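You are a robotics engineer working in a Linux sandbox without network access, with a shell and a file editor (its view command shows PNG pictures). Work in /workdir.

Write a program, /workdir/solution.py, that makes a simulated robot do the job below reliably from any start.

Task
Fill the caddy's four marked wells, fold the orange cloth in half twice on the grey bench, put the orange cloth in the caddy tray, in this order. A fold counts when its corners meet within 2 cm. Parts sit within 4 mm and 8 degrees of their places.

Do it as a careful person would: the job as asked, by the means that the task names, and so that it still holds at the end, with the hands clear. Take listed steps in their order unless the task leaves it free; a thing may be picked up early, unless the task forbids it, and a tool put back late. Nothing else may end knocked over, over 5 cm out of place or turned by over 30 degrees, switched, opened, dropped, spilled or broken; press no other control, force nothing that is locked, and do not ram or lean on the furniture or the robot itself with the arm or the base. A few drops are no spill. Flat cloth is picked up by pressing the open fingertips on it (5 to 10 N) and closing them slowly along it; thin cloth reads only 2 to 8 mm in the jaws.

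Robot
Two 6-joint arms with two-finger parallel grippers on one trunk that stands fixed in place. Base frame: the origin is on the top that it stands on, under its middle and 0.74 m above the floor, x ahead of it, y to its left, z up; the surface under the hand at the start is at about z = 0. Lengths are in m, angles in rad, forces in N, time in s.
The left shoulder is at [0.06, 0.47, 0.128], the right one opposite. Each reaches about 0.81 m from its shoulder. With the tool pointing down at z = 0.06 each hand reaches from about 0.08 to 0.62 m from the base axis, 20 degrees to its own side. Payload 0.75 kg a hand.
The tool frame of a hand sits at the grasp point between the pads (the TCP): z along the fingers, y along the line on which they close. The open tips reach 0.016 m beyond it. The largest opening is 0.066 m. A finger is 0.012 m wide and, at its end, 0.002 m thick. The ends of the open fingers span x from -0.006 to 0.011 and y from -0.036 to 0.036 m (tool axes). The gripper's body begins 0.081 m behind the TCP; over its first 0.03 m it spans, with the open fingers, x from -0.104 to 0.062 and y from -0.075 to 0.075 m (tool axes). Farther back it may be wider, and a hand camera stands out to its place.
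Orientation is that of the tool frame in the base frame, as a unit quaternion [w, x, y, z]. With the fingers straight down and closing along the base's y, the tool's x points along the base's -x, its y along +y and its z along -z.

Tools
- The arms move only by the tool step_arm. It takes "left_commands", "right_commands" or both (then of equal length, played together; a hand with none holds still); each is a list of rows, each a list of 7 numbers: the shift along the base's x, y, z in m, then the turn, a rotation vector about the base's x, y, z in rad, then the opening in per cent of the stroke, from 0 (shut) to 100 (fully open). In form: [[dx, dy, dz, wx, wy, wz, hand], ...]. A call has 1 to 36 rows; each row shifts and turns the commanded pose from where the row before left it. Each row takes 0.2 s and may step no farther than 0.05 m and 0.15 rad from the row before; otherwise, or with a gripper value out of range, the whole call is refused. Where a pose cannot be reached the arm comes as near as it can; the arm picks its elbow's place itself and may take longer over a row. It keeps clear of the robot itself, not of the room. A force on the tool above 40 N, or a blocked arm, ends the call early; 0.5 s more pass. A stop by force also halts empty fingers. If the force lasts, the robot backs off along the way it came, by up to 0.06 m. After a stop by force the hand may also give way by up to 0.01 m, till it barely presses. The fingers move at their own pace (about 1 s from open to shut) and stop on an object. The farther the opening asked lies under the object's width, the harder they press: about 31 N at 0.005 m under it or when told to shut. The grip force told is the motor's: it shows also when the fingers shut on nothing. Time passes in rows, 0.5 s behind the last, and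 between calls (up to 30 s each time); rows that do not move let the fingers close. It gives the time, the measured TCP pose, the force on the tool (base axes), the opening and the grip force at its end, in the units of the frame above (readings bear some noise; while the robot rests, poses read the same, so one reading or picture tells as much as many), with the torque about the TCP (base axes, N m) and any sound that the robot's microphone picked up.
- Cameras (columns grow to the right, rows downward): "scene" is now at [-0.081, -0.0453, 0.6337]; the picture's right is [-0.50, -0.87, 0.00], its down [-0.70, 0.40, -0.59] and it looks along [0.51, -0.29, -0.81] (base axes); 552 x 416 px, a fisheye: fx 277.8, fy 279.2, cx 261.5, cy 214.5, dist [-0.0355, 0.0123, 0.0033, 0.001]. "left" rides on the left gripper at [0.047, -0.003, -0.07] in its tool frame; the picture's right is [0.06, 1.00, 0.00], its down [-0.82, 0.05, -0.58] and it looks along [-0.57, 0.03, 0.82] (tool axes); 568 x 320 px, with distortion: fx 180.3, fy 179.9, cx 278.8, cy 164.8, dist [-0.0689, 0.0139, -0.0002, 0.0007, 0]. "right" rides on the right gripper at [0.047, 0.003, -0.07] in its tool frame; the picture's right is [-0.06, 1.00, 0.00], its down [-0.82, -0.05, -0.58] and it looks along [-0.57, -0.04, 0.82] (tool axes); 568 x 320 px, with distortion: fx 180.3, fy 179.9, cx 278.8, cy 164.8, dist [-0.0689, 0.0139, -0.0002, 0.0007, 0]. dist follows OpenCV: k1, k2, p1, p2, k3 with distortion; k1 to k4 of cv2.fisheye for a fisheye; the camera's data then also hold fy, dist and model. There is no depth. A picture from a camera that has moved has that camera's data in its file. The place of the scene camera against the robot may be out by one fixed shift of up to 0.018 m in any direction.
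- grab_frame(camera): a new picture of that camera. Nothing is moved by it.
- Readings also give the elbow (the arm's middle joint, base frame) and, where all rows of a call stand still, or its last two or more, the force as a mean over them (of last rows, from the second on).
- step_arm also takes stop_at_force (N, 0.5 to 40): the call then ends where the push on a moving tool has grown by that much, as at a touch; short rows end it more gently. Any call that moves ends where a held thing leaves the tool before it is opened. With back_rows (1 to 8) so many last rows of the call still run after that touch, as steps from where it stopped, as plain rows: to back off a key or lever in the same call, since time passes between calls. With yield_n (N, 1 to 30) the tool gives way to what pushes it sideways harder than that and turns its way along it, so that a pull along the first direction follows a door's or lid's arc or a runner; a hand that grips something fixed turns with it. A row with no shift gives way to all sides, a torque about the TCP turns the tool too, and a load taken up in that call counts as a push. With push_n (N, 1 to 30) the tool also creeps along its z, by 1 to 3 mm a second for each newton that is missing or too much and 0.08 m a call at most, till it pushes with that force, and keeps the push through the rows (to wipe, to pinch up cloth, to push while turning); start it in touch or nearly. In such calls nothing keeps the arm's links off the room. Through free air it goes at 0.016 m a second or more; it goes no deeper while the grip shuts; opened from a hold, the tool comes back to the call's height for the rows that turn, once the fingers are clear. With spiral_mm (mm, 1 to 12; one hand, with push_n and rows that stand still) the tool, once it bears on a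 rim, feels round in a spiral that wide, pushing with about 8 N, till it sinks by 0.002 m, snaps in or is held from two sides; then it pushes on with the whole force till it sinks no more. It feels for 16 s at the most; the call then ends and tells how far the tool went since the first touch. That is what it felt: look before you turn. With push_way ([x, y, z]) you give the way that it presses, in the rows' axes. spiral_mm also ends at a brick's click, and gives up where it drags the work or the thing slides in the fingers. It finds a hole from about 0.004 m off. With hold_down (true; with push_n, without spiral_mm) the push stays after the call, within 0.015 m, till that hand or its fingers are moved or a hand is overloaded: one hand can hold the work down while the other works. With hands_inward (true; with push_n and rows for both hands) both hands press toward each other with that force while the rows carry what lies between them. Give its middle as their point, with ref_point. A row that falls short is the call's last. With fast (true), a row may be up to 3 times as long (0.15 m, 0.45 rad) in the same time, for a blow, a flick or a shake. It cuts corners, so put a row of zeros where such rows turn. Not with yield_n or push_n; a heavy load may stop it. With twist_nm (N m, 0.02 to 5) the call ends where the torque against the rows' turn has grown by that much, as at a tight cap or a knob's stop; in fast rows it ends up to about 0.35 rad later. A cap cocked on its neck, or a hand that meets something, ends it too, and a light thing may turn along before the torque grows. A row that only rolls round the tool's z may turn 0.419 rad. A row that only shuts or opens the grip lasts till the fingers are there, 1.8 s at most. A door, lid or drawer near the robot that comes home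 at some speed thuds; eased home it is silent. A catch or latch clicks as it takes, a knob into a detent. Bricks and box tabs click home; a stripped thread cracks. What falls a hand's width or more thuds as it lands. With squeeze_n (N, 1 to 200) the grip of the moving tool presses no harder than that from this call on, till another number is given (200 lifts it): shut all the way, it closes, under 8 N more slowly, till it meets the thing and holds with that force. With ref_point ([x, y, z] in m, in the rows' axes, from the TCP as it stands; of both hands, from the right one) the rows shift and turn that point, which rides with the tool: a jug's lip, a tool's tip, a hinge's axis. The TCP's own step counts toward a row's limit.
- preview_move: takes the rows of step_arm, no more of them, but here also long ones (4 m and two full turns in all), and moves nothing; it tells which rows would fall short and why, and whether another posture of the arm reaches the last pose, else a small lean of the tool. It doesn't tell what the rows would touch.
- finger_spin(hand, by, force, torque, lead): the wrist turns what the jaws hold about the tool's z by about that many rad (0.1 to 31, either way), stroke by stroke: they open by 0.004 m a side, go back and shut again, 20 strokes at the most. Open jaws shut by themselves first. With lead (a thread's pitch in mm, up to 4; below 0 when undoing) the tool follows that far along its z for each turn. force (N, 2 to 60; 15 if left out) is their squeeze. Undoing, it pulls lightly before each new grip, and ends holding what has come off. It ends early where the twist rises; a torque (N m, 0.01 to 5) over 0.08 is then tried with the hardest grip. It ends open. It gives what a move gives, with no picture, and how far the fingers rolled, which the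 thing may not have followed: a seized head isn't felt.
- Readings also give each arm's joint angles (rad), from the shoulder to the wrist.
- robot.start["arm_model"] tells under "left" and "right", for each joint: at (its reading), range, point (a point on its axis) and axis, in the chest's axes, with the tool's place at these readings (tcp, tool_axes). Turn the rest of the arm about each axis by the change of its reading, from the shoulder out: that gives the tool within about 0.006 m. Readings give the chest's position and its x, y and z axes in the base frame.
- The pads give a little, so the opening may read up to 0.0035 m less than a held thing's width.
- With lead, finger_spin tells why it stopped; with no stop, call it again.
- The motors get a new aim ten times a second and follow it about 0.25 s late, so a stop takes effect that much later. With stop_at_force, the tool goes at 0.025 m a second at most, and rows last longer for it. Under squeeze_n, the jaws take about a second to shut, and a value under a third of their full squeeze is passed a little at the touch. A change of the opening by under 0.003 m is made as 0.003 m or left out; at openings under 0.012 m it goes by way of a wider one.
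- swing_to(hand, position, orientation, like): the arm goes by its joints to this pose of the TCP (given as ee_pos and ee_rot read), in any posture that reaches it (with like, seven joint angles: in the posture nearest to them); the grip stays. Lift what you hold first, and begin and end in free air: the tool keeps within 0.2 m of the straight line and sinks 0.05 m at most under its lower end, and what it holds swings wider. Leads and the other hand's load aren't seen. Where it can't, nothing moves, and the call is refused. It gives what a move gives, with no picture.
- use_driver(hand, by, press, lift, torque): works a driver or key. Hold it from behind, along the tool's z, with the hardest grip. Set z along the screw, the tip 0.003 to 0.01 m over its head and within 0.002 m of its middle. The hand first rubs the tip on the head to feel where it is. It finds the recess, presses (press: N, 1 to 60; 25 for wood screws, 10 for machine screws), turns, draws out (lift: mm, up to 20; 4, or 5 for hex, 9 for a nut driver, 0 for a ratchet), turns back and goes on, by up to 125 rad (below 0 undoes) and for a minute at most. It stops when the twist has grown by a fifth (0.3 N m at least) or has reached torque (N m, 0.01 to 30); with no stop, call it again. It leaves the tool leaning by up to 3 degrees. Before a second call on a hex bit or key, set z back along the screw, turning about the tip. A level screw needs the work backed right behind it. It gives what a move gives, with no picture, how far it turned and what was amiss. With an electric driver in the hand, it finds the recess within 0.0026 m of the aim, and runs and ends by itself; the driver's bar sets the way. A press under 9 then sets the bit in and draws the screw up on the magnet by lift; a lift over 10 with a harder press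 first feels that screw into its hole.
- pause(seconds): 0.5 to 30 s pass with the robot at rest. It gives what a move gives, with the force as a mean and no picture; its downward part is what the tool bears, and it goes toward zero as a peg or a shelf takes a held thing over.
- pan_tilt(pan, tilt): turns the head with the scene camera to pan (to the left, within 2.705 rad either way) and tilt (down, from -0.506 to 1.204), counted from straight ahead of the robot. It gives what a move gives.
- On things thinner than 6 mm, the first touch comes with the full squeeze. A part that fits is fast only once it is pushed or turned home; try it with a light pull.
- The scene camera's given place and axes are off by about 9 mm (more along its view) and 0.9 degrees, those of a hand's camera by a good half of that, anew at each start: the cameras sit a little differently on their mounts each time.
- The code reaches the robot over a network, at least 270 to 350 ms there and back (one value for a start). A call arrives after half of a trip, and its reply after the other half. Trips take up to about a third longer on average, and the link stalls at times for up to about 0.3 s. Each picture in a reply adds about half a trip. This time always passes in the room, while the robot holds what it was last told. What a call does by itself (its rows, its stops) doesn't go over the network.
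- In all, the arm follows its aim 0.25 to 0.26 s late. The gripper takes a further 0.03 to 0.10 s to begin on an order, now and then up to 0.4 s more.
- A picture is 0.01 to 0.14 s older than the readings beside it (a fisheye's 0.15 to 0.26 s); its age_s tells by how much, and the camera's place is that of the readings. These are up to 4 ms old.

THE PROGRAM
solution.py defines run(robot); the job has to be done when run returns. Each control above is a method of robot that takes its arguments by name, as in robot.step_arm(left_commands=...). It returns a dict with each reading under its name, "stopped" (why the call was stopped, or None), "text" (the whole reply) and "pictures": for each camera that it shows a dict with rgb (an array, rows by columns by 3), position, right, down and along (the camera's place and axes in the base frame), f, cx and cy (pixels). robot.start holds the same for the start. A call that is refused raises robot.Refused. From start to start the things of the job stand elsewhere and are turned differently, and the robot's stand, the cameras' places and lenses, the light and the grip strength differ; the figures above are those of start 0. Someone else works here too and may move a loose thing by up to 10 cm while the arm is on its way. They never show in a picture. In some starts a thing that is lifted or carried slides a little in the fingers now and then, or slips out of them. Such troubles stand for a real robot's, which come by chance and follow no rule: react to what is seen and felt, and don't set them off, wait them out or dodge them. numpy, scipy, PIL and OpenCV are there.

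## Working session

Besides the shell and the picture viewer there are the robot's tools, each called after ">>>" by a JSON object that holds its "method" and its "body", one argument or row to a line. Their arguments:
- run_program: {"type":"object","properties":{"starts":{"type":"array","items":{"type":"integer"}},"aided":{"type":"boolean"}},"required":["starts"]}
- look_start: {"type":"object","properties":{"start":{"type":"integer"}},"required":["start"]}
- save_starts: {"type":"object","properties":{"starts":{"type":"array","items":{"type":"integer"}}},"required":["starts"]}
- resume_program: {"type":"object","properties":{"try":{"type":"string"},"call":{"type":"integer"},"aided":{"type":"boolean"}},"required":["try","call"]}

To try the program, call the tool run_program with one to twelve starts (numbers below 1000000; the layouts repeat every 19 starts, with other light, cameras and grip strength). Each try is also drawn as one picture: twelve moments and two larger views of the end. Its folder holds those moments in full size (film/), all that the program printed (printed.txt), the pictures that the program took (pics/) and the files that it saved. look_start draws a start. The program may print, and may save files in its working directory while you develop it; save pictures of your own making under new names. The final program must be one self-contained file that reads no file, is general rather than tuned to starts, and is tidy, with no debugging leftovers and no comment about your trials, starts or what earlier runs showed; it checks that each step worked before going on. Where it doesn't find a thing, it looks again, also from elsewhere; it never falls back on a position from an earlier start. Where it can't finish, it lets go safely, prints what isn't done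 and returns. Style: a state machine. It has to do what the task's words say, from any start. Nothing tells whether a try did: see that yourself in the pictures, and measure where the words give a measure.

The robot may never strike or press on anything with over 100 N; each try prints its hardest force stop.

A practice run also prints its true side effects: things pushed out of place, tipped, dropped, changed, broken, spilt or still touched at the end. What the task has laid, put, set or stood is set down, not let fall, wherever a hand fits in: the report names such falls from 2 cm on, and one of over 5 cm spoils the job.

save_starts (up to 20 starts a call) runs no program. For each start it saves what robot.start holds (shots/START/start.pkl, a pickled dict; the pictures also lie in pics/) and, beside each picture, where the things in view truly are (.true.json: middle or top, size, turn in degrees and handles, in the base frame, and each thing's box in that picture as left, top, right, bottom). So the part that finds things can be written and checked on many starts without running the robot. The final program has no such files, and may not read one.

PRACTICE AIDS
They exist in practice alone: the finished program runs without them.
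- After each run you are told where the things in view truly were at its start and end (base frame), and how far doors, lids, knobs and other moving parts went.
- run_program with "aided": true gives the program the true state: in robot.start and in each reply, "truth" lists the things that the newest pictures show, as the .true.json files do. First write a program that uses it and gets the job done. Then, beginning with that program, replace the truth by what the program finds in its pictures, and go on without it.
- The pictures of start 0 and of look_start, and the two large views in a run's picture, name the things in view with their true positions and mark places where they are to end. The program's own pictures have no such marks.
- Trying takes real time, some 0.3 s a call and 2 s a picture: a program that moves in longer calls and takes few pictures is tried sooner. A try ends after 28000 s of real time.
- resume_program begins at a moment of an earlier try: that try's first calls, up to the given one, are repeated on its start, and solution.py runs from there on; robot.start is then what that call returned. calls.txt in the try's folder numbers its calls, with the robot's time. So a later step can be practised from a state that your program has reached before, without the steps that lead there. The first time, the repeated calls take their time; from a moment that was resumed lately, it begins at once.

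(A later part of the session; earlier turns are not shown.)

```bash
cd /workdir; sed -n 200,325p dev/p9_fold.py
```

```text
            self.check_hold(HANDS)
        except Setback:
            arms.shift({hand: -0.016 * UP - 0.03 * sweep_of(plan) for hand, plan in plans.items()}, 0.01)
            self.let_go({hand: -sweep_of(plan) for hand, plan in plans.items()})
            raise
        return plans, spots["left"], spots["right"]

    def check_hold(self, hands):
        for hand in hands: log("HOLD", hand, self.arms.gap(hand), self.arms.squeeze(hand), near_truth(self.arms.point(hand, TIP)))  #D
        if not all(self.arms.gap(hand) > 0.0006 and self.arms.squeeze(hand) > 2.5 for hand in hands):
            raise Setback("the cloth is not in the fingers")

    def check_bare(self, corner):
        """Looks whether a layer has stayed behind where the strip's open corner lay."""
        view, along = self.arms.look("left"), self.hold.along
        snap(view, "w")  #D
        spots = view.project([corner.tip + a * along + b * np.cross(along, UP)
                              for a, b in product(np.linspace(0.0, 0.035, 8), np.linspace(0.0, 0.05, 9))])
        log("BARE", view.holds(view.mask("orange") & view.free, spots).mean(), view.holds(view.free, spots).mean())  #D
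        if view.holds(view.mask("orange") & view.free, spots).mean() > 0.1:
            raise Setback("a layer of the cloth has stayed behind")

    def carry_edge(self, hold, stations, step, **options):
        """Takes the edge that both hands hold along a track, through stations of distance, height and any pitch."""
        origin, along, span = hold
        poses = [abreast(origin + distance * along + height * UP, along, span, *pitch) for distance, height, *pitch in stations]
        self.arms.move({hand: [pose[hand] for pose in poses] for hand in HANDS}, step, **options)

    def let_go(self, outs):
        """Opens each pinch and draws the fingers back; the outer one unrolls the cloth's edge as it goes."""
        arms, self.way_back = self.arms, None
        jaws = {hand: arms.aim[hand][1][:, 1] * np.sign(arms.aim[hand][1][:, 1] @ out) for hand, out in outs.items()}
        arms.work_jaws({hand: [0.012, 0.024, 0.036] for hand in outs},
                       {hand: np.tile(-0.002 * jaws[hand], (3, 1)) for hand in outs})
        T("parted")  #D
        arms.shift({hand: 0.05 * np.cross(jaws[hand], np.cross(UP, out)) for hand, out in outs.items()}, 0.02)
        T("free"); [snap(self.arms.look(h), "w") for h in HANDS if V.get("snap")]  #D

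    def lay_edge(self, hold, stations):
        """Brings the held edge down to a track's origin through these stations, lets it go and lays it flat."""
        arms = self.arms
        self.carry_edge(hold, stations, 0.01, trust=1.0)
        arms.settle({hand: tcp + axes @ TIP for hand, (tcp, axes) in arms.aim.items()}, TIP, np.array([0.003, 0.003, 0.004]), 2)
        T("down"); log("  tips", [self.arms.point(h, TIP) for h in HANDS], [self.arms.gap(h) for h in HANDS])  #D
        self.let_go({hand: hold.along for hand in HANDS})
        self.iron(hold)

    # ------------------------------------------------------------ deciding what the cloth needs

    def survey_cloth(self):
        self.tries["cloth"] += 1
        self.see_cloth()
        log("AREA", round(self.outline.area / SIDE ** 2, 2), len(self.creases), [(round(s.flaw), round(1000 * s.span)) for s in self.outline.sides()], [(round(float(e.flaw), 1), round(np.degrees(bearing(e.out)))) for e in self.outline.hems(9)[:2]]); T("survey")  #D
        while self.creases and not self.outline.is_folded(len(self.creases)):
            log("UNDONE")  #D
            self.creases.pop()
        if self.tries["cloth"] > CLOTH_TRIES or self.tries["setback"] >= SETBACKS:
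            return None
        return (self.judge_open, self.judge_strip, self.judge_square)[len(self.creases)]

    def judge_open(self):
        """A cloth that shows a whole side is taken up by it. Any other is dragged, or lifted by a part of a side."""
        dragged = len(self.drags) >= (1 if self.tries["lift"] else 3)
        for edge in self.outline.hems() + (self.outline.stretches()[:3] if dragged else []):
            self.plans = pinch_pair(edge, self.obstacles())
            if self.plans:
                log("PAIR", round(edge.flaw, 1), round(1000 * edge.span), round(np.degrees(bearing(edge.out))), [(round(p.cost, 1), round(np.degrees(bearing(facing(p.axes)))), round(np.degrees(lean_of(p.axes)))) for p in self.plans.values()])  #D
                return self.lift_cloth
        return self.drag_cloth

    def judge_strip(self):
        """The strip is folded away from the robot, with the first crease on the right."""
        end = max(self.outline.sides(), key=lambda side: side.out @ np.cross(self.creases[0], UP))
        along, obstacles = -end.out, self.obstacles()
        goals = np.array([[0.21, self.lane + y, 0.0] for y in np.arange(-0.04, 0.06, 0.01)])
        costs = np.minimum([flip_cost(goal, AHEAD, obstacles) for goal in goals], 15)
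        self.lead = Lead(end, goals[gaussian_filter1d(costs, 1.5, mode="nearest").argmin()], -AHEAD, SIDE)
        log("ENDCOST", flip_cost(end.middle, along, obstacles), end.middle, along, self.lead.goal, costs.min())  #D
        ready = along[0] > 0.95 and flip_cost(end.middle, along, obstacles) < costs.min() + 5
        return self.lift_strip if ready else self.turn_strip

    def judge_square(self):
        """The folded cloth is brought up beside the tray, with its spine, the first crease, ahead."""
        edge = max(self.outline.sides(), key=lambda side: side.out @ self.creases[0])
        pull = way(self.caddy.yaw) * -np.sign(self.caddy.axes[1, 0])
        self.lead = Lead(edge, level(self.caddy.at(Caddy.TRAY)) - 0.17 * pull, pull, SIDE / 2)
        ready = edge.out @ pull > 0.95 and np.linalg.norm(edge.middle - self.lead.goal) < 0.04
        return self.take_square if ready else self.turn_square

    # ------------------------------------------------------------ opening the cloth

    def drag_cloth(self):
        """Drags a corner along the bench to an end of the lane, which draws the cloth open."""
        arms, hand, middle, options = self.arms, "left", self.outline.middle, []
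        ends = [corner.tip for hem in self.outline.hems() for corner in (hem.left, hem.right)]
        for corner, far in product(self.outline.corners(), (False, True)):
            goal = np.array([FAR, self.lane, 0.0] if far else [NEAR, min(self.lane, 0.06), 0.0])
            gain = np.linalg.norm(goal - middle) - np.linalg.norm(corner.tip - middle)
            out = unit(corner.tip - middle) @ unit(goal - middle)
            useful = not self.drags if far else any(np.allclose(corner.tip, end) for end in ends)
            repeats = sum(np.linalg.norm(np.r_[corner.tip, goal] - drag) < 0.05 for drag in self.drags)
            cost = 2 * (1 - out) ** 2 - 5 * corner.score - 50 * min(gain, 0.15) - 4 * useful + 4 * repeats
            cost += 20 * (np.linalg.norm(goal - corner.tip) < (0.18 if far else 0.05))
            options.append((cost, corner, goal))
        _, corner, goal = min(options, key=first)
        self.drags.append(np.r_[corner.tip, goal])
        log("DRAG", round(corner.score, 2), corner.tip, goal)  #D
        plan = Pinch(0.0, corner, tool_axes(outward(hand, corner.tip)))
        with suppress(Setback):
            plan = self.sight({hand: plan})[hand]
        spot = plan.corner.tip + 0.018 * plan.corner.inward - plan.axes @ TIP
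        arms.opening[hand] = 0.004
        arms.move({hand: [(spot + 0.05 * UP, plan.axes)]}, 0.02, 1.0, rest=4)
        self.slide({hand: [(spot, plan.axes), (goal, plan.axes)]}, 5)
        return self.survey_cloth

    def lift_cloth(self):
        """Takes the open cloth up by an edge and draws that taut. Only a whole side of a flat cloth will do for the fold."""
        self.tries["lift"] += 1
        self.drags = []
        plans, left, right = self.pinch_edge(1)
        span, most = np.linalg.norm(left - right), SIDE - sum(self.insets.values()) - 0.003
        score = min(plan.corner.score for plan in plans.values())
        ripples = 0.0 if score <= VAGUE or span < most - 0.06 else 0.03 if score > 0.3 else 0.012
        self.hold = Hold(level([MIDDLE, self.lane]), -AHEAD, min(span + ripples, most))
        self.way_back = self.spread_cloth
```

```bash
cd /workdir; cat dev/p5_cloth.py; cat tmp/m.py; cat tmp/g14.py; cat tmp/g15.py
```

```text
# ---------------------------------------------------------------- the cloth

SIDE = 0.275                # length of the cloth's edges
INSET = 0.018               # an edge is pinched this far from its end
BITE = 0.035                # the length of cloth that a pinch gathers
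JAWS = 0.06                 # the opening at which a pinch begins
END_SPAN = 0.08             # about as far apart the fingertips hold the end of the strip that the first fold makes
PITCH = 0.65                # how far the fingers point back when they let an edge go
VAGUE = 0.05                # a corner with a score this low is no more than a point on an edge

Corner = namedtuple("Corner", "score tip inward")
Edge = namedtuple("Edge", "flaw left right middle span out")      # its corners as one sees them from outside
Pinch = namedtuple("Pinch", "cost corner axes")


def fit_line(points):
    """The middle of the points, their direction from the first to the last, and how far they stray from it."""
    middle = points.mean(0)
    _, spread, axes = np.linalg.svd(points - middle, full_matrices=False)
    return middle, axes[0] * np.sign(axes[0] @ (points[-1] - points[0])), spread[1] / np.sqrt(len(points))


def crossing(a, along_a, b, along_b):
    return a + along_a * np.cross(b - a, along_b)[2] / (np.cross(along_a, along_b)[2] + 1e-12)


class Outline:
    """The cloth's outline on the bench as one picture shows it, counter-clockwise in even steps."""

    STEP = 0.002

    def __init__(self, view, middle, half, cell):
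        self.plan = plan = Plan(middle, half, cell, 0.002)
        orange = np.uint8(plan.lay(view, view.mask("orange", 1.2) & view.free) > 0.5)
        contours = cv2.findContours(orange, cv2.RETR_EXTERNAL, cv2.CHAIN_APPROX_NONE)[0]
        contour = max(contours, key=cv2.contourArea, default=np.zeros((1, 1, 2), np.int32))
        self.area = cv2.contourArea(contour) * cell ** 2
        if self.area < 3e-4:
            raise Setback("the cloth is not in sight")
        points = gaussian_filter1d(plan.place(contour[::-1, 0]), 1.0, axis=0, mode="wrap")
        length = np.r_[0, np.cumsum(np.linalg.norm(np.diff(points, axis=0), axis=1))]
        steps = np.arange(0, length[-1], self.STEP)
        self.points = np.c_[np.interp(steps, length, points[:, 0]), np.interp(steps, length, points[:, 1]), 0 * steps]
        clear = cv2.erode(np.uint8(view.free), np.ones((7, 7), np.uint8), borderValue=0)
        self.seen = view.holds(clear, view.project(self.points))
        self.seen &= np.abs(self.points - middle)[:, :2].max(1) < half - 3 * cell
        self.middle = level(plan.place(np.argwhere(plan.fill(self.points))[:, ::-1].mean(0)))
        self.view = view  #D

    def arm(self, index, side, length):
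        """The outline that leads off a point to one side, as far as it is seen."""
        indices = (index + side * np.arange(2, int(length / self.STEP))) % len(self.points)
        return self.points[indices[np.cumprod(self.seen[indices]) > 0]]

    def corners(self, length=0.045):
        """The outline's tips, in its order; the score is near 1 for a sharp right angle between straight edges."""
        ahead, behind = (unit(np.roll(self.points, shift, axis=0) - self.points) for shift in (-7, 7))
        bend = np.arctan2(np.cross(-behind, ahead)[:, 2], (-behind * ahead).sum(1))
        corners = []
        for index in np.flatnonzero((bend > 0.6) & (bend == maximum_filter1d(bend, 13, mode="wrap")) & self.seen):
            arms = [self.arm(index, side, length) for side in (1, -1)]
            if min(map(len, arms)) < 6:
                continue
            (a, along_a, stray_a), (b, along_b, stray_b) = map(fit_line, arms)
            tip, angle = crossing(a, along_a, b, along_b), np.arccos(np.clip(along_a @ along_b, -1, 1))
            blunt = np.linalg.norm(tip - self.points[index])
            flaws = np.array([(angle - 1.53) / 0.3, stray_a / 0.002, stray_b / 0.002, blunt / 0.007])
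            tip = tip if blunt < 0.006 else self.points[index]
            corners.append(Corner(1 / (1 + flaws @ flaws), tip, unit(along_a + along_b)))
        return corners

    def beyond(self, corner, out, aside, reach):
        """How far beyond a supposed corner the edge that faces out lies, at its end aside; NaN if it is not seen."""
        normals = np.cross(unit(np.roll(self.points, -4, axis=0) - np.roll(self.points, 4, axis=0)), UP)
        gaps, places = np.array([out, aside]) @ (self.points - corner).T
        edge = self.seen & (normals @ out > 0.85) & (np.abs(gaps) < reach) & (places > -0.09) & (places < reach)
        return np.median(gaps[edge][np.argsort(-places[edge])[:20]]) if edge.sum() > 7 else np.nan

    def edge(self, left, right):
        """The outline from one corner to another; the flaw is near 0 for a straight edge between square corners."""
        start, end = (np.linalg.norm(self.points - corner.tip, axis=1).argmin() for corner in (left, right))
        points = np.roll(self.points, -start, axis=0)[:(end - start) % len(self.points) + 1]
        along = unit(right.tip - left.tip)
        out = np.cross(along, UP)
        bow = np.abs((points - left.tip) @ out).max()
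        slants = np.arccos(np.clip([along @ left.inward, -along @ right.inward], -1, 1))
        flaw = (bow / 0.015) ** 2 + (((slants - 0.75) / 0.25) ** 2).sum() + 0.3 * (1 / left.score + 1 / right.score - 2)
        return Edge(flaw, left, right, (left.tip + right.tip) / 2, np.linalg.norm(right.tip - left.tip), out)

    def hems(self, limit=3.5):
        """The edges that seem to be a whole side of the cloth, best first. Ripples shorten an opened cloth's sides."""
        edges = [self.edge(*pair) for pair in permutations(self.corners(), 2)]
        slack = 0.03 if self.area > 0.75 * SIDE ** 2 else 0.018
        edges = [edge._replace(flaw=edge.flaw + max((edge.span - SIDE) / 0.015, (SIDE - edge.span) / slack) ** 2)
                 for edge in edges]
        return sorted((edge for edge in edges if edge.flaw < limit), key=first)

    def stretches(self):
        """The straight parts of the outline that begin at a corner; long ones from good corners first."""
        edges = []
        for corner, side in product(self.corners(), (1, -1)):
            points = self.arm(np.linalg.norm(self.points - corner.tip, axis=1).argmin(), side, 0.25)
            while len(points) * self.STEP > 0.14 and fit_line(points)[2] > 0.004:
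                points = points[:-3]
            if len(points) * self.STEP > 0.14:
                along = fit_line(points)[1]
                edge = self.edge(*(corner, Corner(VAGUE, points[-1], unit(side * np.cross(UP, along) - along)))[::side])
                edges.append(edge._replace(flaw=-corner.score - 3 * edge.span))
        return sorted(edges, key=first)

    def is_folded(self, times):
        """Whether the outline is that of the cloth folded in half once, or twice."""
        spans = np.sort([side.span for side in self.sides()])
        sizes = SIDE / np.array([2, 2, times, times])
        return np.abs(spans / sizes - 1.1).max() < 0.35 and abs(self.area / (sizes[0] * sizes[3]) - 1.02) < 0.25

    def sides(self):
        """The edges of the least rectangle round the outline."""
        tips = np.c_[cv2.boxPoints(cv2.minAreaRect(np.float32(self.points[:, :2]))), np.zeros(4)]
        alongs = unit(np.roll(tips, -1, 0) - tips)
        corners = [Corner(1.0, *corner) for corner in zip(tips, unit(alongs - np.roll(alongs, 1, 0)))]
        return [self.edge(*pair) for pair in zip(corners, corners[1:] + corners[:1])]


def facing(axes):
    """The way that a hand's camera faces."""
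    return unit(np.cross(axes[:, 1], UP))


def sweep_of(plan):
    """The way into the cloth along the line of the jaws."""
    jaws = unit(level(plan.axes[:, 1]))
    return jaws * np.sign(jaws @ plan.corner.inward)


def pinch_at(plan, bite=BITE):
    """The pose with one fingertip on the cloth beside the corner and the other on the bench beyond the edge.

    A leaning finger stands on one end of its tip."""
    toe = TIP + [np.clip(-0.025 * plan.axes[2, 0], -0.005, 0.005), 0, 0]
    return plan.corner.tip + INSET * facing(plan.axes) + (bite - JAWS / 2) * sweep_of(plan) - plan.axes @ toe, plan.axes


def lean_for(span):
    """How far the hands lean apart so that their bodies keep clear of each other, with the fingertips that near."""
    return np.interp(span, (0.07, 0.15, 0.22), (0.66, 0.42, 0.12))


def room_cost(hand, tcp, axes, obstacles):
    """Lower for more room round the open hand and a more natural posture; infinite where it cannot be done."""
    if not (reachable(hand, tcp, axes, 0.58) and reachable(hand, tcp + 0.03 * UP, axes)):
        return np.inf
    near = np.vstack([obstacles[np.linalg.norm(obstacles[:, :2] - tcp[:2], axis=1) < 0.22], POLE])
    room = clearance(tcp + hand_points(STROKE) @ axes.T, near)
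    return 0.3 * spin_of(hand, (tcp, axes)) ** 2 + max(0.0, 0.02 - room) ** 2 / 1e-4 if room > 0.003 else np.inf


def pinches(hand, corner, other, obstacles):
    """The ways to pinch an edge at one end, facing the other, with both fingertips on the bench."""
    plans = []
    for skew, lean in product((0.0, 0.25, -0.25), (0.0, 0.15, -0.15, 0.3, -0.3, 0.45, 0.6)):
        plan = Pinch(0.0, corner, tool_axes(bearing(other.tip - corner.tip) + skew, lean))
        cost = 16 * skew ** 2 + 3 * (lean - 0.1) ** 2 + room_cost(hand, *pinch_at(plan), obstacles)
        plans.append(plan._replace(cost=cost))
    return plans


def pinch_pair(edge, obstacles):
    """Pinches for both hands at an edge's ends, or None."""
    pairs = [(left.cost + right.cost, left, right) for a, b in ((edge.left, edge.right), (edge.right, edge.left))
             if unit(a.tip - b.tip)[1] > -0.15
             for left, right in product(pinches("left", a, b, obstacles), pinches("right", b, a, obstacles))]
    for cost, *plans in sorted(pairs, key=first):
        if cost < 6 and apart(*map(pinch_at, plans)):
            return dict(zip(HANDS, plans))
    return None


def left_of(along):
    """The way across a track that is to the robot's left."""
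    return np.cross(UP, along) * np.sign(along[0])


def abreast(middle, along, span, pitch=0.0):
    """The poses of both hands that hold an edge across a direction, their fingertips that far apart.

    The fingers are pitched back against that direction. A hand leans farther aside where its arm would fall short."""
    left, poses, least = left_of(along), {}, lean_for(span)
    for hand, outside in zip(HANDS, (left, -left)):
        for lean in np.linspace(least, min(least + 0.3, 0.7), 7):
            axes = turn(pitch * np.cross(UP, along)) @ tool_axes(bearing(-outside), lean)
            poses[hand] = (middle + span / 2 * outside - axes @ TIP, axes)
            if np.linalg.norm(poses[hand][0] - WRIST_TO_TCP * axes[:, 2] - SHOULDER[hand]) < 0.58:
                break
    return poses


def flip_cost(end, along, obstacles):
    """The cost of folding the strip over from the end that has its middle there."""
    places = [end + 0.005 * along] + [end + (x - end[0]) * along + 0.02 * UP for x in (0.2, 0.39)]
    return 20 * end[1] + sum(room_cost(hand, *pose, obstacles)
                             for place in places for hand, pose in abreast(place, along, END_SPAN).items())
# corner measures: fold 1, fold 2 and end; 3D / level
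import sys,numpy as np
from g1 import starts
from g7 import rows
def pw(c,k): d=np.linalg.norm(c[:,None,:k]-c[:,:k],axis=2); return d
for pre in sys.argv[1:]:
  A=[]
  for s in starts(pre):
    L=rows(pre,s); g=lambda t:[x['c'] for x in L if x['tag']==t and x['c'] is not None]
    o='%3d '%s; r=[]
    if g('FOLD1'):
        c=g('FOLD1')[-1]; v=[np.sort(pw(c,k)[np.triu_indices(4,1)])[1] for k in (3,2)]; o+='F1 %3d/%3d '%tuple(v); r+=v
    for t in ('FOLD2','LAST'):
        if g(t):
            c=g(t)[-1]; v=[pw(c,3).max(),pw(c,2).max(),np.linalg.norm(c-c.mean(0),axis=1).max()]; o+='| %s %3d/%3d mean%3d z %-14s'%(t,*v,np.sort(c[:,2]).astype(int)); r+=v
    print(o); A+=[r]*(len(r)==8)
  A=np.array(A); print(pre,'median',np.median(A,0).round(),'<=20',(A<=20).sum(0),'of',len(A))
import sys,re,numpy as np
from g1 import starts,f
from g7 import rows
pre=sys.argv[1]
for s in sys.argv[2:] or starts(pre):
    L=rows(pre,s); I=[i for i,x in enumerate(L) if x['tag']=='FOLD2']
    for i in I:
        j=max(k for k in range(i) if L[k]['tag']=='hang'); c=L[j]['c']; o=np.argsort(-c[:,2]); b,a=o[:2],o[2:]
        k=max(k for k in range(i) if L[k]['tag']=='before'); c=L[k]['c']; a0,a1=sorted(a,key=lambda n:c[n,0]); b0,b1=sorted(b,key=lambda n:c[n,0])
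        print('--',s)
        for x in L[k:i+1]:
            if x['c'] is not None and x['tag'] in('down','parted','free','pressed','opened','tamped','ironed'):
                c=x['c']; t=x.get('tips'); o=c[a1]*[1,1,0]
                print('  %3d %-7s'%(x['n'],x['tag']),'a0',f(c[a0]-o),'b0',f(c[b0]-o),'b1',f(c[b1]-o),'a1',f(c[a1]-o),('tip '+f(t[0]-o)) if t is not None else '')
# carry: corners relative to a1 in the packet's axes (x along pull, y across)
import sys,re,numpy as np
from g1 import starts,f
from g7 import rows
pre=sys.argv[1]
for s in sys.argv[2:] or starts(pre):
    L=rows(pre,s); I=[i for i,x in enumerate(L) if x['tag']=='FOLD2']
    if not I: continue
    i=I[-1]; t=open(f'/workdir/runs/{pre}_start{s}/log.txt').read()
    m=re.findall(r'CARRY \[(.*?)\] \[(.*?)\]',t)
    if not m: continue
    pull=np.array(m[-1][1].split(),float); R=np.array([pull,np.cross([0,0,1],pull),[0,0,1]])
    j=max(k for k in range(i) if L[k]['tag']=='hang'); c=L[j]['c']; o=np.argsort(-c[:,2]); b,a=o[:2],o[2:]
    k=max(k for k in range(i) if L[k]['tag']=='before'); c=L[k]['c']; a0,a1=sorted(a,key=lambda n:c[n,0]); b0,b1=sorted(b,key=lambda n:c[n,0])
    print('--',s,re.findall(r'spine (.*)',t)[-1:], re.findall(r'HOLD right (\S+)',t)[-1])
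    for x in L[i:]:
        if x['c'] is not None and x['tag'] in('before','pinched','carry','STOWED','LAST'):
            c=x['c']; o=c[a1]*[1,1,0]
            print('  %3d %-7s'%(x['n'],x['tag']),'a0',f(R@(c[a0]-o)),'b0',f(R@(c[b0]-o)),'b1',f(R@(c[b1]-o)),'a1',f(c[a1]-o))
```

```bash
cd /workdir/tmp; python g14.py 082 1 7 13 14 16 17; python g15.py 082 1 7 13 14 16 17
```

```text
-- 1
  256 down    a0 (-31  -2  27) b0 (-11  -5  44) b1 (  5  -9   9) a1 (  0   0   2) tip (-33 -18  16)
  257 parted  a0 (-33  -3  27) b0 ( -4  -3  29) b1 (  6  -7   5) a1 (  0   0   2) 
  258 free    a0 (-23  -1  24) b0 (  3  -1   2) b1 (  7  -7   2) a1 (  0   0   1) 
  262 pressed a0 (-23  -2  24) b0 (  3  -1   2) b1 (  8  -7   3) a1 (  0   0   1) tip (-49 -21   4)
  263 opened  a0 ( -1   3   2) b0 (  2  -1   2) b1 (  8  -8   2) a1 (  0   0   1) tip (-28 -17   5)
  264 tamped  a0 (  0   3   1) b0 (  3  -2   1) b1 (  9  -9   0) a1 (  0   0   0) 
  265 ironed  a0 ( -5   5  16) b0 (  1  -1   2) b1 (  8  -8   2) a1 (  0   0   1) 
-- 7
  288 down    a0 (-33 -10  19) b0 (-18  -8  35) b1 ( -5 -13   7) a1 (  0   0   3) tip (-33 -14  16)
  289 parted  a0 (-29  -2  29) b0 ( -7  -3  31) b1 ( -4 -11   5) a1 (  0   0   2) 
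  290 free    a0 (-27  -1  31) b0 ( -2   2   4) b1 ( -4 -10   4) a1 (  0   0   2) 
  295 pressed a0 (-34   0  23) b0 (  2  -2   3) b1 ( -4 -11   4) a1 (  0   0   2) tip (-52  -8   5)
  296 opened  a0 (-16   3  21) b0 (  3  -1   2) b1 ( -2 -11   3) a1 (  0   0   2) tip (-29  -8   7)
  297 tamped  a0 (-14   4  18) b0 (  3  -1   1) b1 ( -3 -11   1) a1 (  0   0   0) 
  298 ironed  a0 (-14   3  21) b0 (  4  -1   2) b1 ( -2 -11   3) a1 (  0   0   1) 
-- 13
  284 down    a0 (-41  -2  12) b0 (-37   2  29) b1 ( -3  -8   5) a1 (  0   0   1) tip (-32 -22  15)
  285 parted  a0 (-40  -7  31) b0 (-23  -6  38) b1 ( -1  -4   3) a1 (  0   0   1) 
  286 free    a0 (-29  -7  33) b0 ( -3  -6  26) b1 ( -2  -5   3) a1 (  0   0   1) 
  290 pressed a0 (-39  -9  32) b0 ( -9  -8  32) b1 ( -2  -4   3) a1 (  0   0   1) tip (-52 -19   8)
  291 opened  a0 (-15  -1  23) b0 ( -4   4   8) b1 ( -1  -3   3) a1 (  0   0   1) tip (-30 -22  10)
  292 tamped  a0 (-11   1  22) b0 ( -4   4   3) b1 (  0  -3   1) a1 (  0   0   1) 
  293 ironed  a0 ( -6  -2  19) b0 ( -4   5   9) b1 ( -1  -3   3) a1 (  0   0   1) 
-- 14
  319 down    a0 (-36 -10  13) b0 (-31 -13  16) b1 (-15 -13   2) a1 (  0   0   4) tip (-21 -33  16)
  320 parted  a0 (-31  -8  22) b0 (-28  -8  25) b1 (-16 -13   2) a1 (  0   0   5) 
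  321 free    a0 (-26 -17  25) b0 ( -1  -8  21) b1 (-14 -14   2) a1 (  0   0   4) 
  325 pressed a0 (-26 -18  25) b0 (  0  -9  20) b1 (-14 -14   2) a1 (  0   0   4) tip (-50 -33  10)
  326 opened  a0 ( -8 -15  10) b0 (  3  -7  13) b1 (-15 -14   2) a1 (  0   0   4) tip (-29 -30  13)
  327 tamped  a0 ( -8 -14   3) b0 (  4  -6   3) b1 (-15 -15   1) a1 (  0   0   1) 
  328 ironed  a0 (-12 -12  18) b0 (  3  -7  14) b1 (-15 -14   2) a1 (  0   0   4) 
-- 16
  330 down    a0 (-40 -12  17) b0 (-29 -13  26) b1 ( -2 -13   3) a1 (  0   0   6) tip (-22 -33  16)
  331 parted  a0 (-36  -6  24) b0 (-21  -7  25) b1 (  0 -10   7) a1 (  0   0   8) 
  332 free    a0 (-28 -13  25) b0 ( -7  -7  14) b1 ( -1 -10   4) a1 (  0   0   5) 
  336 pressed a0 (-33 -19  19) b0 (-16 -17  22) b1 (  0 -10   4) a1 (  0   0   5) tip (-47 -38  10)
  337 opened  a0 ( -2 -18   6) b0 ( -1 -18   5) b1 (  0  -9   4) a1 (  0   0   5) tip (-23 -36  12)
  338 tamped  a0 ( -2 -18   3) b0 ( -1 -18   2) b1 (  0  -9   2) a1 (  0   0   1) 
  339 ironed  a0 (-11 -16  20) b0 ( -1 -17   9) b1 (  0  -9   4) a1 (  0   0   5) 
-- 17
  324 down    a0 (-32  -8   9) b0 ( -8  -6  42) b1 ( -7  -6   5) a1 (  0   0   5) tip (-16 -27  16)
  325 parted  a0 (-37 -17  24) b0 (-14  -6  44) b1 ( -7  -6   4) a1 (  0   0   3) 
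  326 free    a0 (-19 -12  26) b0 ( -4 -14  33) b1 ( -7  -6   3) a1 (  0   0   2) 
  332 pressed a0 (-15  -7  24) b0 ( 13   9   7) b1 ( -7  -5   2) a1 (  0   0   1) tip (-52 -27   9)
  333 opened  a0 ( -6  -5  23) b0 ( 13  10   7) b1 ( -6  -5   2) a1 (  0   0   1) tip (-30 -23  12)
  334 tamped  a0 ( -3  -5  15) b0 ( 12  10   8) b1 ( -6  -5   1) a1 (  0   0   0) 
  335 ironed  a0 ( -4  -2  20) b0 ( 13  10   6) b1 ( -6  -5   2) a1 (  0   0   1) 
-- 1 ['0.2 9 0'] 0.0031
  281 before  a0 ( -6  -5  17) b0 (  0   0   3) b1 (  9   6   2) a1 (  0   0   1)
  291 pinched a0 ( -4  -7  17) b0 ( -1  -1   2) b1 (  9   6   2) a1 (  0   0   1)
  293 carry   a0 ( -4  -6  16) b0 (  0  -2   3) b1 ( 11   4   2) a1 (  0   0   1)
  294 carry   a0 ( -8  -3  19) b0 (  3  -1   9) b1 ( 11   4  13) a1 (  0   0   2)
  295 carry   a0 (  0  -7  21) b0 (  5  -2   7) b1 ( 16   5   6) a1 (  0   0   5)
  296 carry   a0 ( -1  -7  22) b0 (  4  -2   7) b1 ( 15   5   6) a1 (  0   0   5)
  298 STOWED  a0 ( -1  -7  22) b0 (  4  -2   7) b1 ( 15   5   6) a1 (  0   0   5)
  303 LAST    a0 ( -1  -7  22) b0 (  4  -2   7) b1 ( 15   5   6) a1 (  0   0   5)
-- 7 ['0.2 9 0'] 0.0025
  314 before  a0 ( -5 -14  20) b0 (  0   4   3) b1 (  9  -2   3) a1 (  0   0   1)
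  326 pinched a0 ( -3 -17  18) b0 ( -4   2   2) b1 ( 10   1   3) a1 (  0   0   1)
  328 carry   a0 ( -6 -17  18) b0 ( -5   3   2) b1 (  9   0   3) a1 (  0   0   1)
  329 carry   a0 ( -8 -11  12) b0 ( -1   5   2) b1 ( 13   1   6) a1 (  0   0   1)
  330 carry   a0 (  0  -7  20) b0 ( -1   6   8) b1 ( 14   4   6) a1 (  0   0   6)
  331 carry   a0 (  0  -7  20) b0 ( -1   7   8) b1 ( 15   4   6) a1 (  0   0   6)
  333 STOWED  a0 ( -1  -8  20) b0 ( -2   6   7) b1 ( 14   4   6) a1 (  0   0   6)
  338 LAST    a0 ( -1  -8  20) b0 ( -2   6   7) b1 ( 14   4   6) a1 (  0   0   6)
-- 13 ['0.1 9 0'] 0.0035
  309 before  a0 (  2  -6  18) b0 ( -5  -5   9) b1 (  3  -2   3) a1 (  0   0   1)
  318 pinched a0 (  5 -10  21) b0 ( -3  -7  11) b1 (  4  -2   3) a1 (  0   0   1)
  320 carry   a0 (  3  -7  18) b0 ( -3  -7   9) b1 (  5   0   3) a1 (  0   0   1)
  321 carry   a0 (  8  -5  36) b0 (  2  -5  23) b1 ( 14  -2  11) a1 (  0   0   1)
  322 carry   a0 ( 18  -3  26) b0 ( 12  -4  16) b1 ( 18   1   7) a1 (  0   0   5)
  323 carry   a0 ( 18  -3  28) b0 ( 11  -4  16) b1 ( 18   1   7) a1 (  0   0   5)
  325 STOWED  a0 ( 17  -3  25) b0 ( 10  -4  14) b1 ( 17   1   7) a1 (  0   0   5)
  330 LAST    a0 ( 17  -3  25) b0 ( 10  -4  14) b1 ( 17   1   7) a1 (  0   0   5)
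-- 14 ['0.4 9 0'] 0.0038
  344 before  a0 ( 10 -16  21) b0 (  8   1  14) b1 ( 12 -18   2) a1 (  0   0   4)
  353 pinched a0 ( 13 -15  21) b0 (  9   2  14) b1 ( 14 -15   2) a1 (  0   0   3)
  355 carry   a0 ( 14 -15  22) b0 (  8   2  14) b1 ( 16 -14   2) a1 (  0   0   4)
  356 carry   a0 (  9 -12  20) b0 (  7   4  11) b1 ( 17 -13   3) a1 (  0   0   3)
  357 carry   a0 ( 20 -16  28) b0 ( 15   2  23) b1 ( 18 -13   6) a1 (  0   0   8)
  358 carry   a0 ( 18 -15  28) b0 ( 14   2  24) b1 ( 18 -12   6) a1 (  0   0   8)
  360 STOWED  a0 ( 19 -15  28) b0 ( 14   2  24) b1 ( 19 -12   6) a1 (  0   0   8)
  365 LAST    a0 ( 19 -15  28) b0 ( 14   2  24) b1 ( 19 -12   6) a1 (  0   0   8)
-- 16 ['0.2 9 0'] 0.0049
  355 before  a0 ( 12 -16  21) b0 ( 17  -7   9) b1 (  9  -3   4) a1 (  0   0   5)
  364 pinched a0 ( 11 -21  21) b0 ( 14  -9   8) b1 (  9  -3   4) a1 (  0   0   5)
  366 carry   a0 (  9 -19  19) b0 ( 14  -9   5) b1 (  9  -3   4) a1 (  0   0   5)
  367 carry   a0 (  3 -19  25) b0 ( 12  -8  11) b1 ( 11  -2   3) a1 (  0   0   1)
  368 carry   a0 ( 14 -19  26) b0 ( 16  -9  12) b1 ( 12  -1   7) a1 (  0   0   9)
  369 carry   a0 ( 14 -20  28) b0 ( 15  -8  12) b1 ( 11  -1   7) a1 (  0   0   9)
  371 STOWED  a0 ( 14 -20  28) b0 ( 16  -9  12) b1 ( 11  -1   7) a1 (  0   0   9)
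  376 LAST    a0 ( 14 -20  28) b0 ( 16  -9  12) b1 ( 11  -1   7) a1 (  0   0   9)
-- 17 ['0.2 9 0'] 0.004
  351 before  a0 (  0  -4  20) b0 ( -8  14   6) b1 (  4  -7   2) a1 (  0   0   1)
  361 pinched a0 (  0  -5  20) b0 ( -9  14   6) b1 (  4  -7   2) a1 (  0   0   1)
  363 carry   a0 ( -1  -4  20) b0 ( -9  15   5) b1 (  4  -7   2) a1 (  0   0   1)
  364 carry   a0 ( -2  -2  21) b0 ( -2  18   4) b1 ( 13  -4   8) a1 (  0   0   3)
  365 carry   a0 (  9  -1  25) b0 (  1  19  10) b1 ( 16  -2   6) a1 (  0   0   9)
  366 carry   a0 (  9   1  25) b0 (  0  20   9) b1 ( 16  -1   6) a1 (  0   0   8)
  368 STOWED  a0 (  8   0  25) b0 (  0  19   9) b1 ( 16  -1   6) a1 (  0   0   8)
  373 LAST    a0 (  8   0  25) b0 (  0  19   9) b1 ( 16  -1   6) a1 (  0   0   8)
```

```bash
cd /workdir; for s in 1 7 13; do grep "== STATE" runs/082_start$s/log.txt | awk '{printf "%s %s %s | ", $1,$4,$5}'; echo; echo; done; grep -n "V\.\|V\[" dev/p8_job.py dev/p1_base.py; grep -n "ROCK" dev/p1_base.py; cat tmp/g7.py | head -30
```

```text
#0 survey 0.0 | #3 choose_part 5.5 | #3 approach_part 5.5 | #7 grip_part 14.0 | #10 carry_part 19.9 | #17 align_part 31.1 | #21 seat_part 36.3 | #24 release_part 41.9 | #26 survey 46.6 | #29 choose_part 51.5 | #29 approach_part 51.5 | #33 grip_part 59.9 | #37 carry_part 66.7 | #42 align_part 79.0 | #49 seat_part 89.5 | #52 release_part 94.9 | #54 survey 99.6 | #57 choose_part 104.8 | #57 approach_part 104.8 | #61 grip_part 113.0 | #64 carry_part 118.7 | #69 align_part 129.7 | #81 seat_part 150.3 | #84 release_part 155.9 | #86 survey 159.9 | #89 choose_part 164.9 | #89 approach_part 164.9 | #93 grip_part 174.1 | #96 carry_part 179.6 | #101 align_part 189.9 | #105 seat_part 195.0 | #108 release_part 200.5 | #110 survey 205.1 | #113 survey_cloth 210.1 | #115 judge_open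 212.4 | #115 drag_cloth 212.4 | #126 survey_cloth 235.4 | #129 judge_open 241.3 | #129 drag_cloth 241.3 | #140 survey_cloth 266.1 | #143 judge_open 271.6 | #143 lift_cloth 271.6 | #159 spread_cloth 299.4 | #173 survey_cloth 331.9 | #176 judge_open 337.9 | #176 lift_cloth 337.9 | #192 lay_half 365.4 | #196 close_fold 374.8 | #216 survey_cloth 405.4 | #219 judge_strip 412.6 | #219 turn_strip 412.6 | #225 survey_cloth 431.4 | #228 judge_strip 437.4 | #228 lift_strip 437.4 | #246 raise_strip 466.1 | #249 close_fold 470.2 | #267 survey_cloth 499.5 | #270 judge_square 506.8 | #270 turn_square 506.8 | #276 survey_cloth 520.4 | #279 judge_square 525.9 | #279 take_square 525.9 | #292 stow_cloth 548.5 | #298 check_tray 561.3 | #300 survey 563.5 | 

#0 survey 0.0 | #3 choose_part 5.2 | #3 approach_part 5.2 | #7 grip_part 14.4 | #10 carry_part 19.8 | #17 align_part 31.3 | #24 seat_part 41.5 | #27 release_part 46.5 | #29 survey 51.0 | #32 choose_part 56.2 | #32 approach_part 56.2 | #36 grip_part 64.3 | #39 carry_part 69.3 | #44 align_part 79.1 | #49 seat_part 86.3 | #52 release_part 91.3 | #54 survey 95.6 | #57 choose_part 101.0 | #57 approach_part 101.0 | #61 grip_part 107.7 | #64 carry_part 112.7 | #69 align_part 121.3 | #74 seat_part 128.4 | #77 release_part 133.4 | #79 survey 137.7 | #82 choose_part 142.5 | #82 approach_part 142.5 | #86 grip_part 150.5 | #89 carry_part 156.0 | #91 stand_part 157.6 | #96 release_part 167.2 | #98 survey 171.3 | #101 choose_part 177.0 | #101 approach_part 177.0 | #105 grip_part 185.9 | #108 carry_part 191.2 | #115 align_part 203.6 | #122 seat_part 215.1 | #125 release_part 220.3 | #127 survey 224.7 | #130 survey_cloth 229.7 | #132 judge_open 231.9 | #132 drag_cloth 231.9 | #143 survey_cloth 252.2 | #146 judge_open 258.0 | #146 drag_cloth 258.0 | #157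 survey_cloth 278.9 | #160 judge_open 284.2 | #160 drag_cloth 284.2 | #171 survey_cloth 307.2 | #174 judge_open 313.0 | #174 lift_cloth 313.0 | #191 spread_cloth 341.9 | #205 survey_cloth 373.1 | #208 judge_open 378.9 | #208 lift_cloth 378.9 | #224 lay_half 404.5 | #228 close_fold 413.4 | #247 survey_cloth 440.9 | #250 judge_strip 447.6 | #250 turn_strip 447.6 | #256 survey_cloth 463.2 | #259 judge_strip 470.3 | #259 lift_strip 470.3 | #277 raise_strip 496.6 | #280 close_fold 500.6 | #300 survey_cloth 529.4 | #303 judge_square 536.3 | #303 turn_square 536.3 | #309 survey_cloth 552.2 | #312 judge_square 558.0 | #312 take_square 558.0 | #327 stow_cloth 582.1 | #333 check_tray 594.2 | #335 survey 596.2 | 

#0 survey 0.0 | #3 choose_part 5.3 | #3 approach_part 5.3 | #7 grip_part 14.1 | #10 carry_part 19.4 | #17 align_part 30.7 | #22 seat_part 37.8 | #25 release_part 43.0 | #27 survey 47.1 | #30 choose_part 51.9 | #30 approach_part 51.9 | #34 grip_part 60.1 | #39 carry_part 67.9 | #44 align_part 77.2 | #69 seat_part 122.3 | #72 release_part 126.6 | #74 survey 130.8 | #77 choose_part 136.2 | #77 approach_part 136.2 | #81 grip_part 147.3 | #84 carry_part 152.5 | #89 align_part 163.4 | #94 seat_part 170.4 | #97 release_part 175.3 | #99 survey 179.2 | #102 choose_part 183.9 | #102 approach_part 183.9 | #106 grip_part 191.5 | #112 carry_part 199.6 | #117 align_part 210.4 | #134 seat_part 240.9 | #137 release_part 246.1 | #139 survey 250.6 | #142 survey_cloth 255.7 | #144 judge_open 259.5 | #144 drag_cloth 259.5 | #155 survey_cloth 280.5 | #158 judge_open 286.3 | #158 drag_cloth 286.3 | #169 survey_cloth 307.2 | #172 judge_open 312.6 | #172 lift_cloth 312.6 | #188 spread_cloth 341.2 | #202 survey_cloth 372.9 | #205 judge_open 378.8 | #205 lift_cloth 378.8 | #221 lay_half 408.4 | #225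 close_fold 417.5 | #245 survey_cloth 445.6 | #248 judge_strip 452.4 | #248 turn_strip 452.4 | #254 survey_cloth 470.2 | #257 judge_strip 476.1 | #257 lift_strip 476.1 | #274 raise_strip 501.4 | #277 close_fold 505.4 | #295 survey_cloth 531.0 | #298 judge_square 537.9 | #298 turn_square 537.9 | #304 survey_cloth 551.7 | #307 judge_square 557.3 | #307 take_square 557.3 | #319 stow_cloth 578.3 | #325 check_tray 590.7 | #327 survey 593.6 | 

17:ROCK = 0.09                                 # how far a hand is rocked to find how level its jaws are
# fold-1 story with fingertips
import sys,re,numpy as np
from g1 import starts,f
def rows(pre,s):
    out=[]
    for l in open(f'/workdir/runs/{pre}_start{s}/log.txt'):
        n=int(l.split()[0][1:]) if re.match(r'#\d+ ',l) else None
        if n is None: continue
        if re.match(r'#\d+ T ',l):
            c=np.array([[int(v) for v in g.split()] for g in re.findall(r'\[([-\d ]+)\]',l.split('meet')[0])],float); out.append(dict(tag=l.split()[2],c=c,n=n,l=l))
        elif re.match(r'#\d+   tips',l):
            t=np.array([[float(v) for v in g.split(',')] for g in re.findall(r'array\(\[(.*?)\]\)',l)[:2]])*1000
            out[-1]['tips']=t; out[-1]['extra']=l.split(')] ')[-1].strip() if ')] ' in l else ''
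        elif re.match(r'#\d+ (PINCH|LOWER|AIM|MISS|SETBACK|VARIANT|== STATE|HOLD)',l): out.append(dict(tag=l.split()[1] if '==' not in l else 'S:'+l.split()[3],c=None,n=n,l=l))
    return out
if __name__=='__main__':
  pre=sys.argv[1]
  for s in sys.argv[2:] or starts(pre):
    L=rows(pre,s)
    for i in [i for i,x in enumerate(L) if x['tag']=='FOLD1']:
        j=max(k for k in range(i) if L[k]['tag']=='hang'); c=L[j]['c']; o=np.argsort(-c[:,2]); up=sorted(o[:2],key=lambda k:-c[k,1]); c=L[i]['c']; lo=sorted(o[2:],key=lambda k:-c[k,1])
        left=(c[lo[0]]-c[lo[1]])*[1,1,0]; left/=np.linalg.norm(left); sg=-np.sign(c[lo,0].mean()-365); along=np.cross(left,[0,0,1])*sg; R=np.array([along,left,[0,0,1]])
        p=max(k for k in range(j) if L[k]['tag']=='PINCH'); ins=re.findall(r'float64\((.*?)\)',L[p]['l'])
        print('--',s,'sense',int(sg),'PINCH',L[p]['l'].split()[2],[round(1000*float(x)) for x in ins[:2]],ins[2:],'yaw',round(np.degrees(np.arctan2(-left[0],left[1]))))
        k=max(k for k in range(i) if L[k]['tag']=='short'); c0=L[k]['c']
        for x in L[k:i+2]:
            if x['c'] is not None and x['tag'] in('short','high','down','opened','free','ironed','low','FOLD1','FOLD1p'):
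                c=x['c']; t=x.get('tips')
                print('  %3d %-6s'%(x['n'],x['tag']),'up-lo',f(R@(c[up[0]]-c[lo[0]])),f(R@(c[up[1]]-c[lo[1]])),'lo moved',f(R@(c[lo[0]]-c0[lo[0]])),f(R@(c[lo[1]]-c0[lo[1]])), ('tip-lo '+f(R@(t[0]-c[lo[0]]))+f(R@(t[1]-c[lo[1]]))) if t is not None and x['tag']!='opened' else '')
            elif x['tag'] in('AIM','MISS'): print('      ',re.sub(r'array|\s+',' ',x['l'].split(' ',1)[1]))
```

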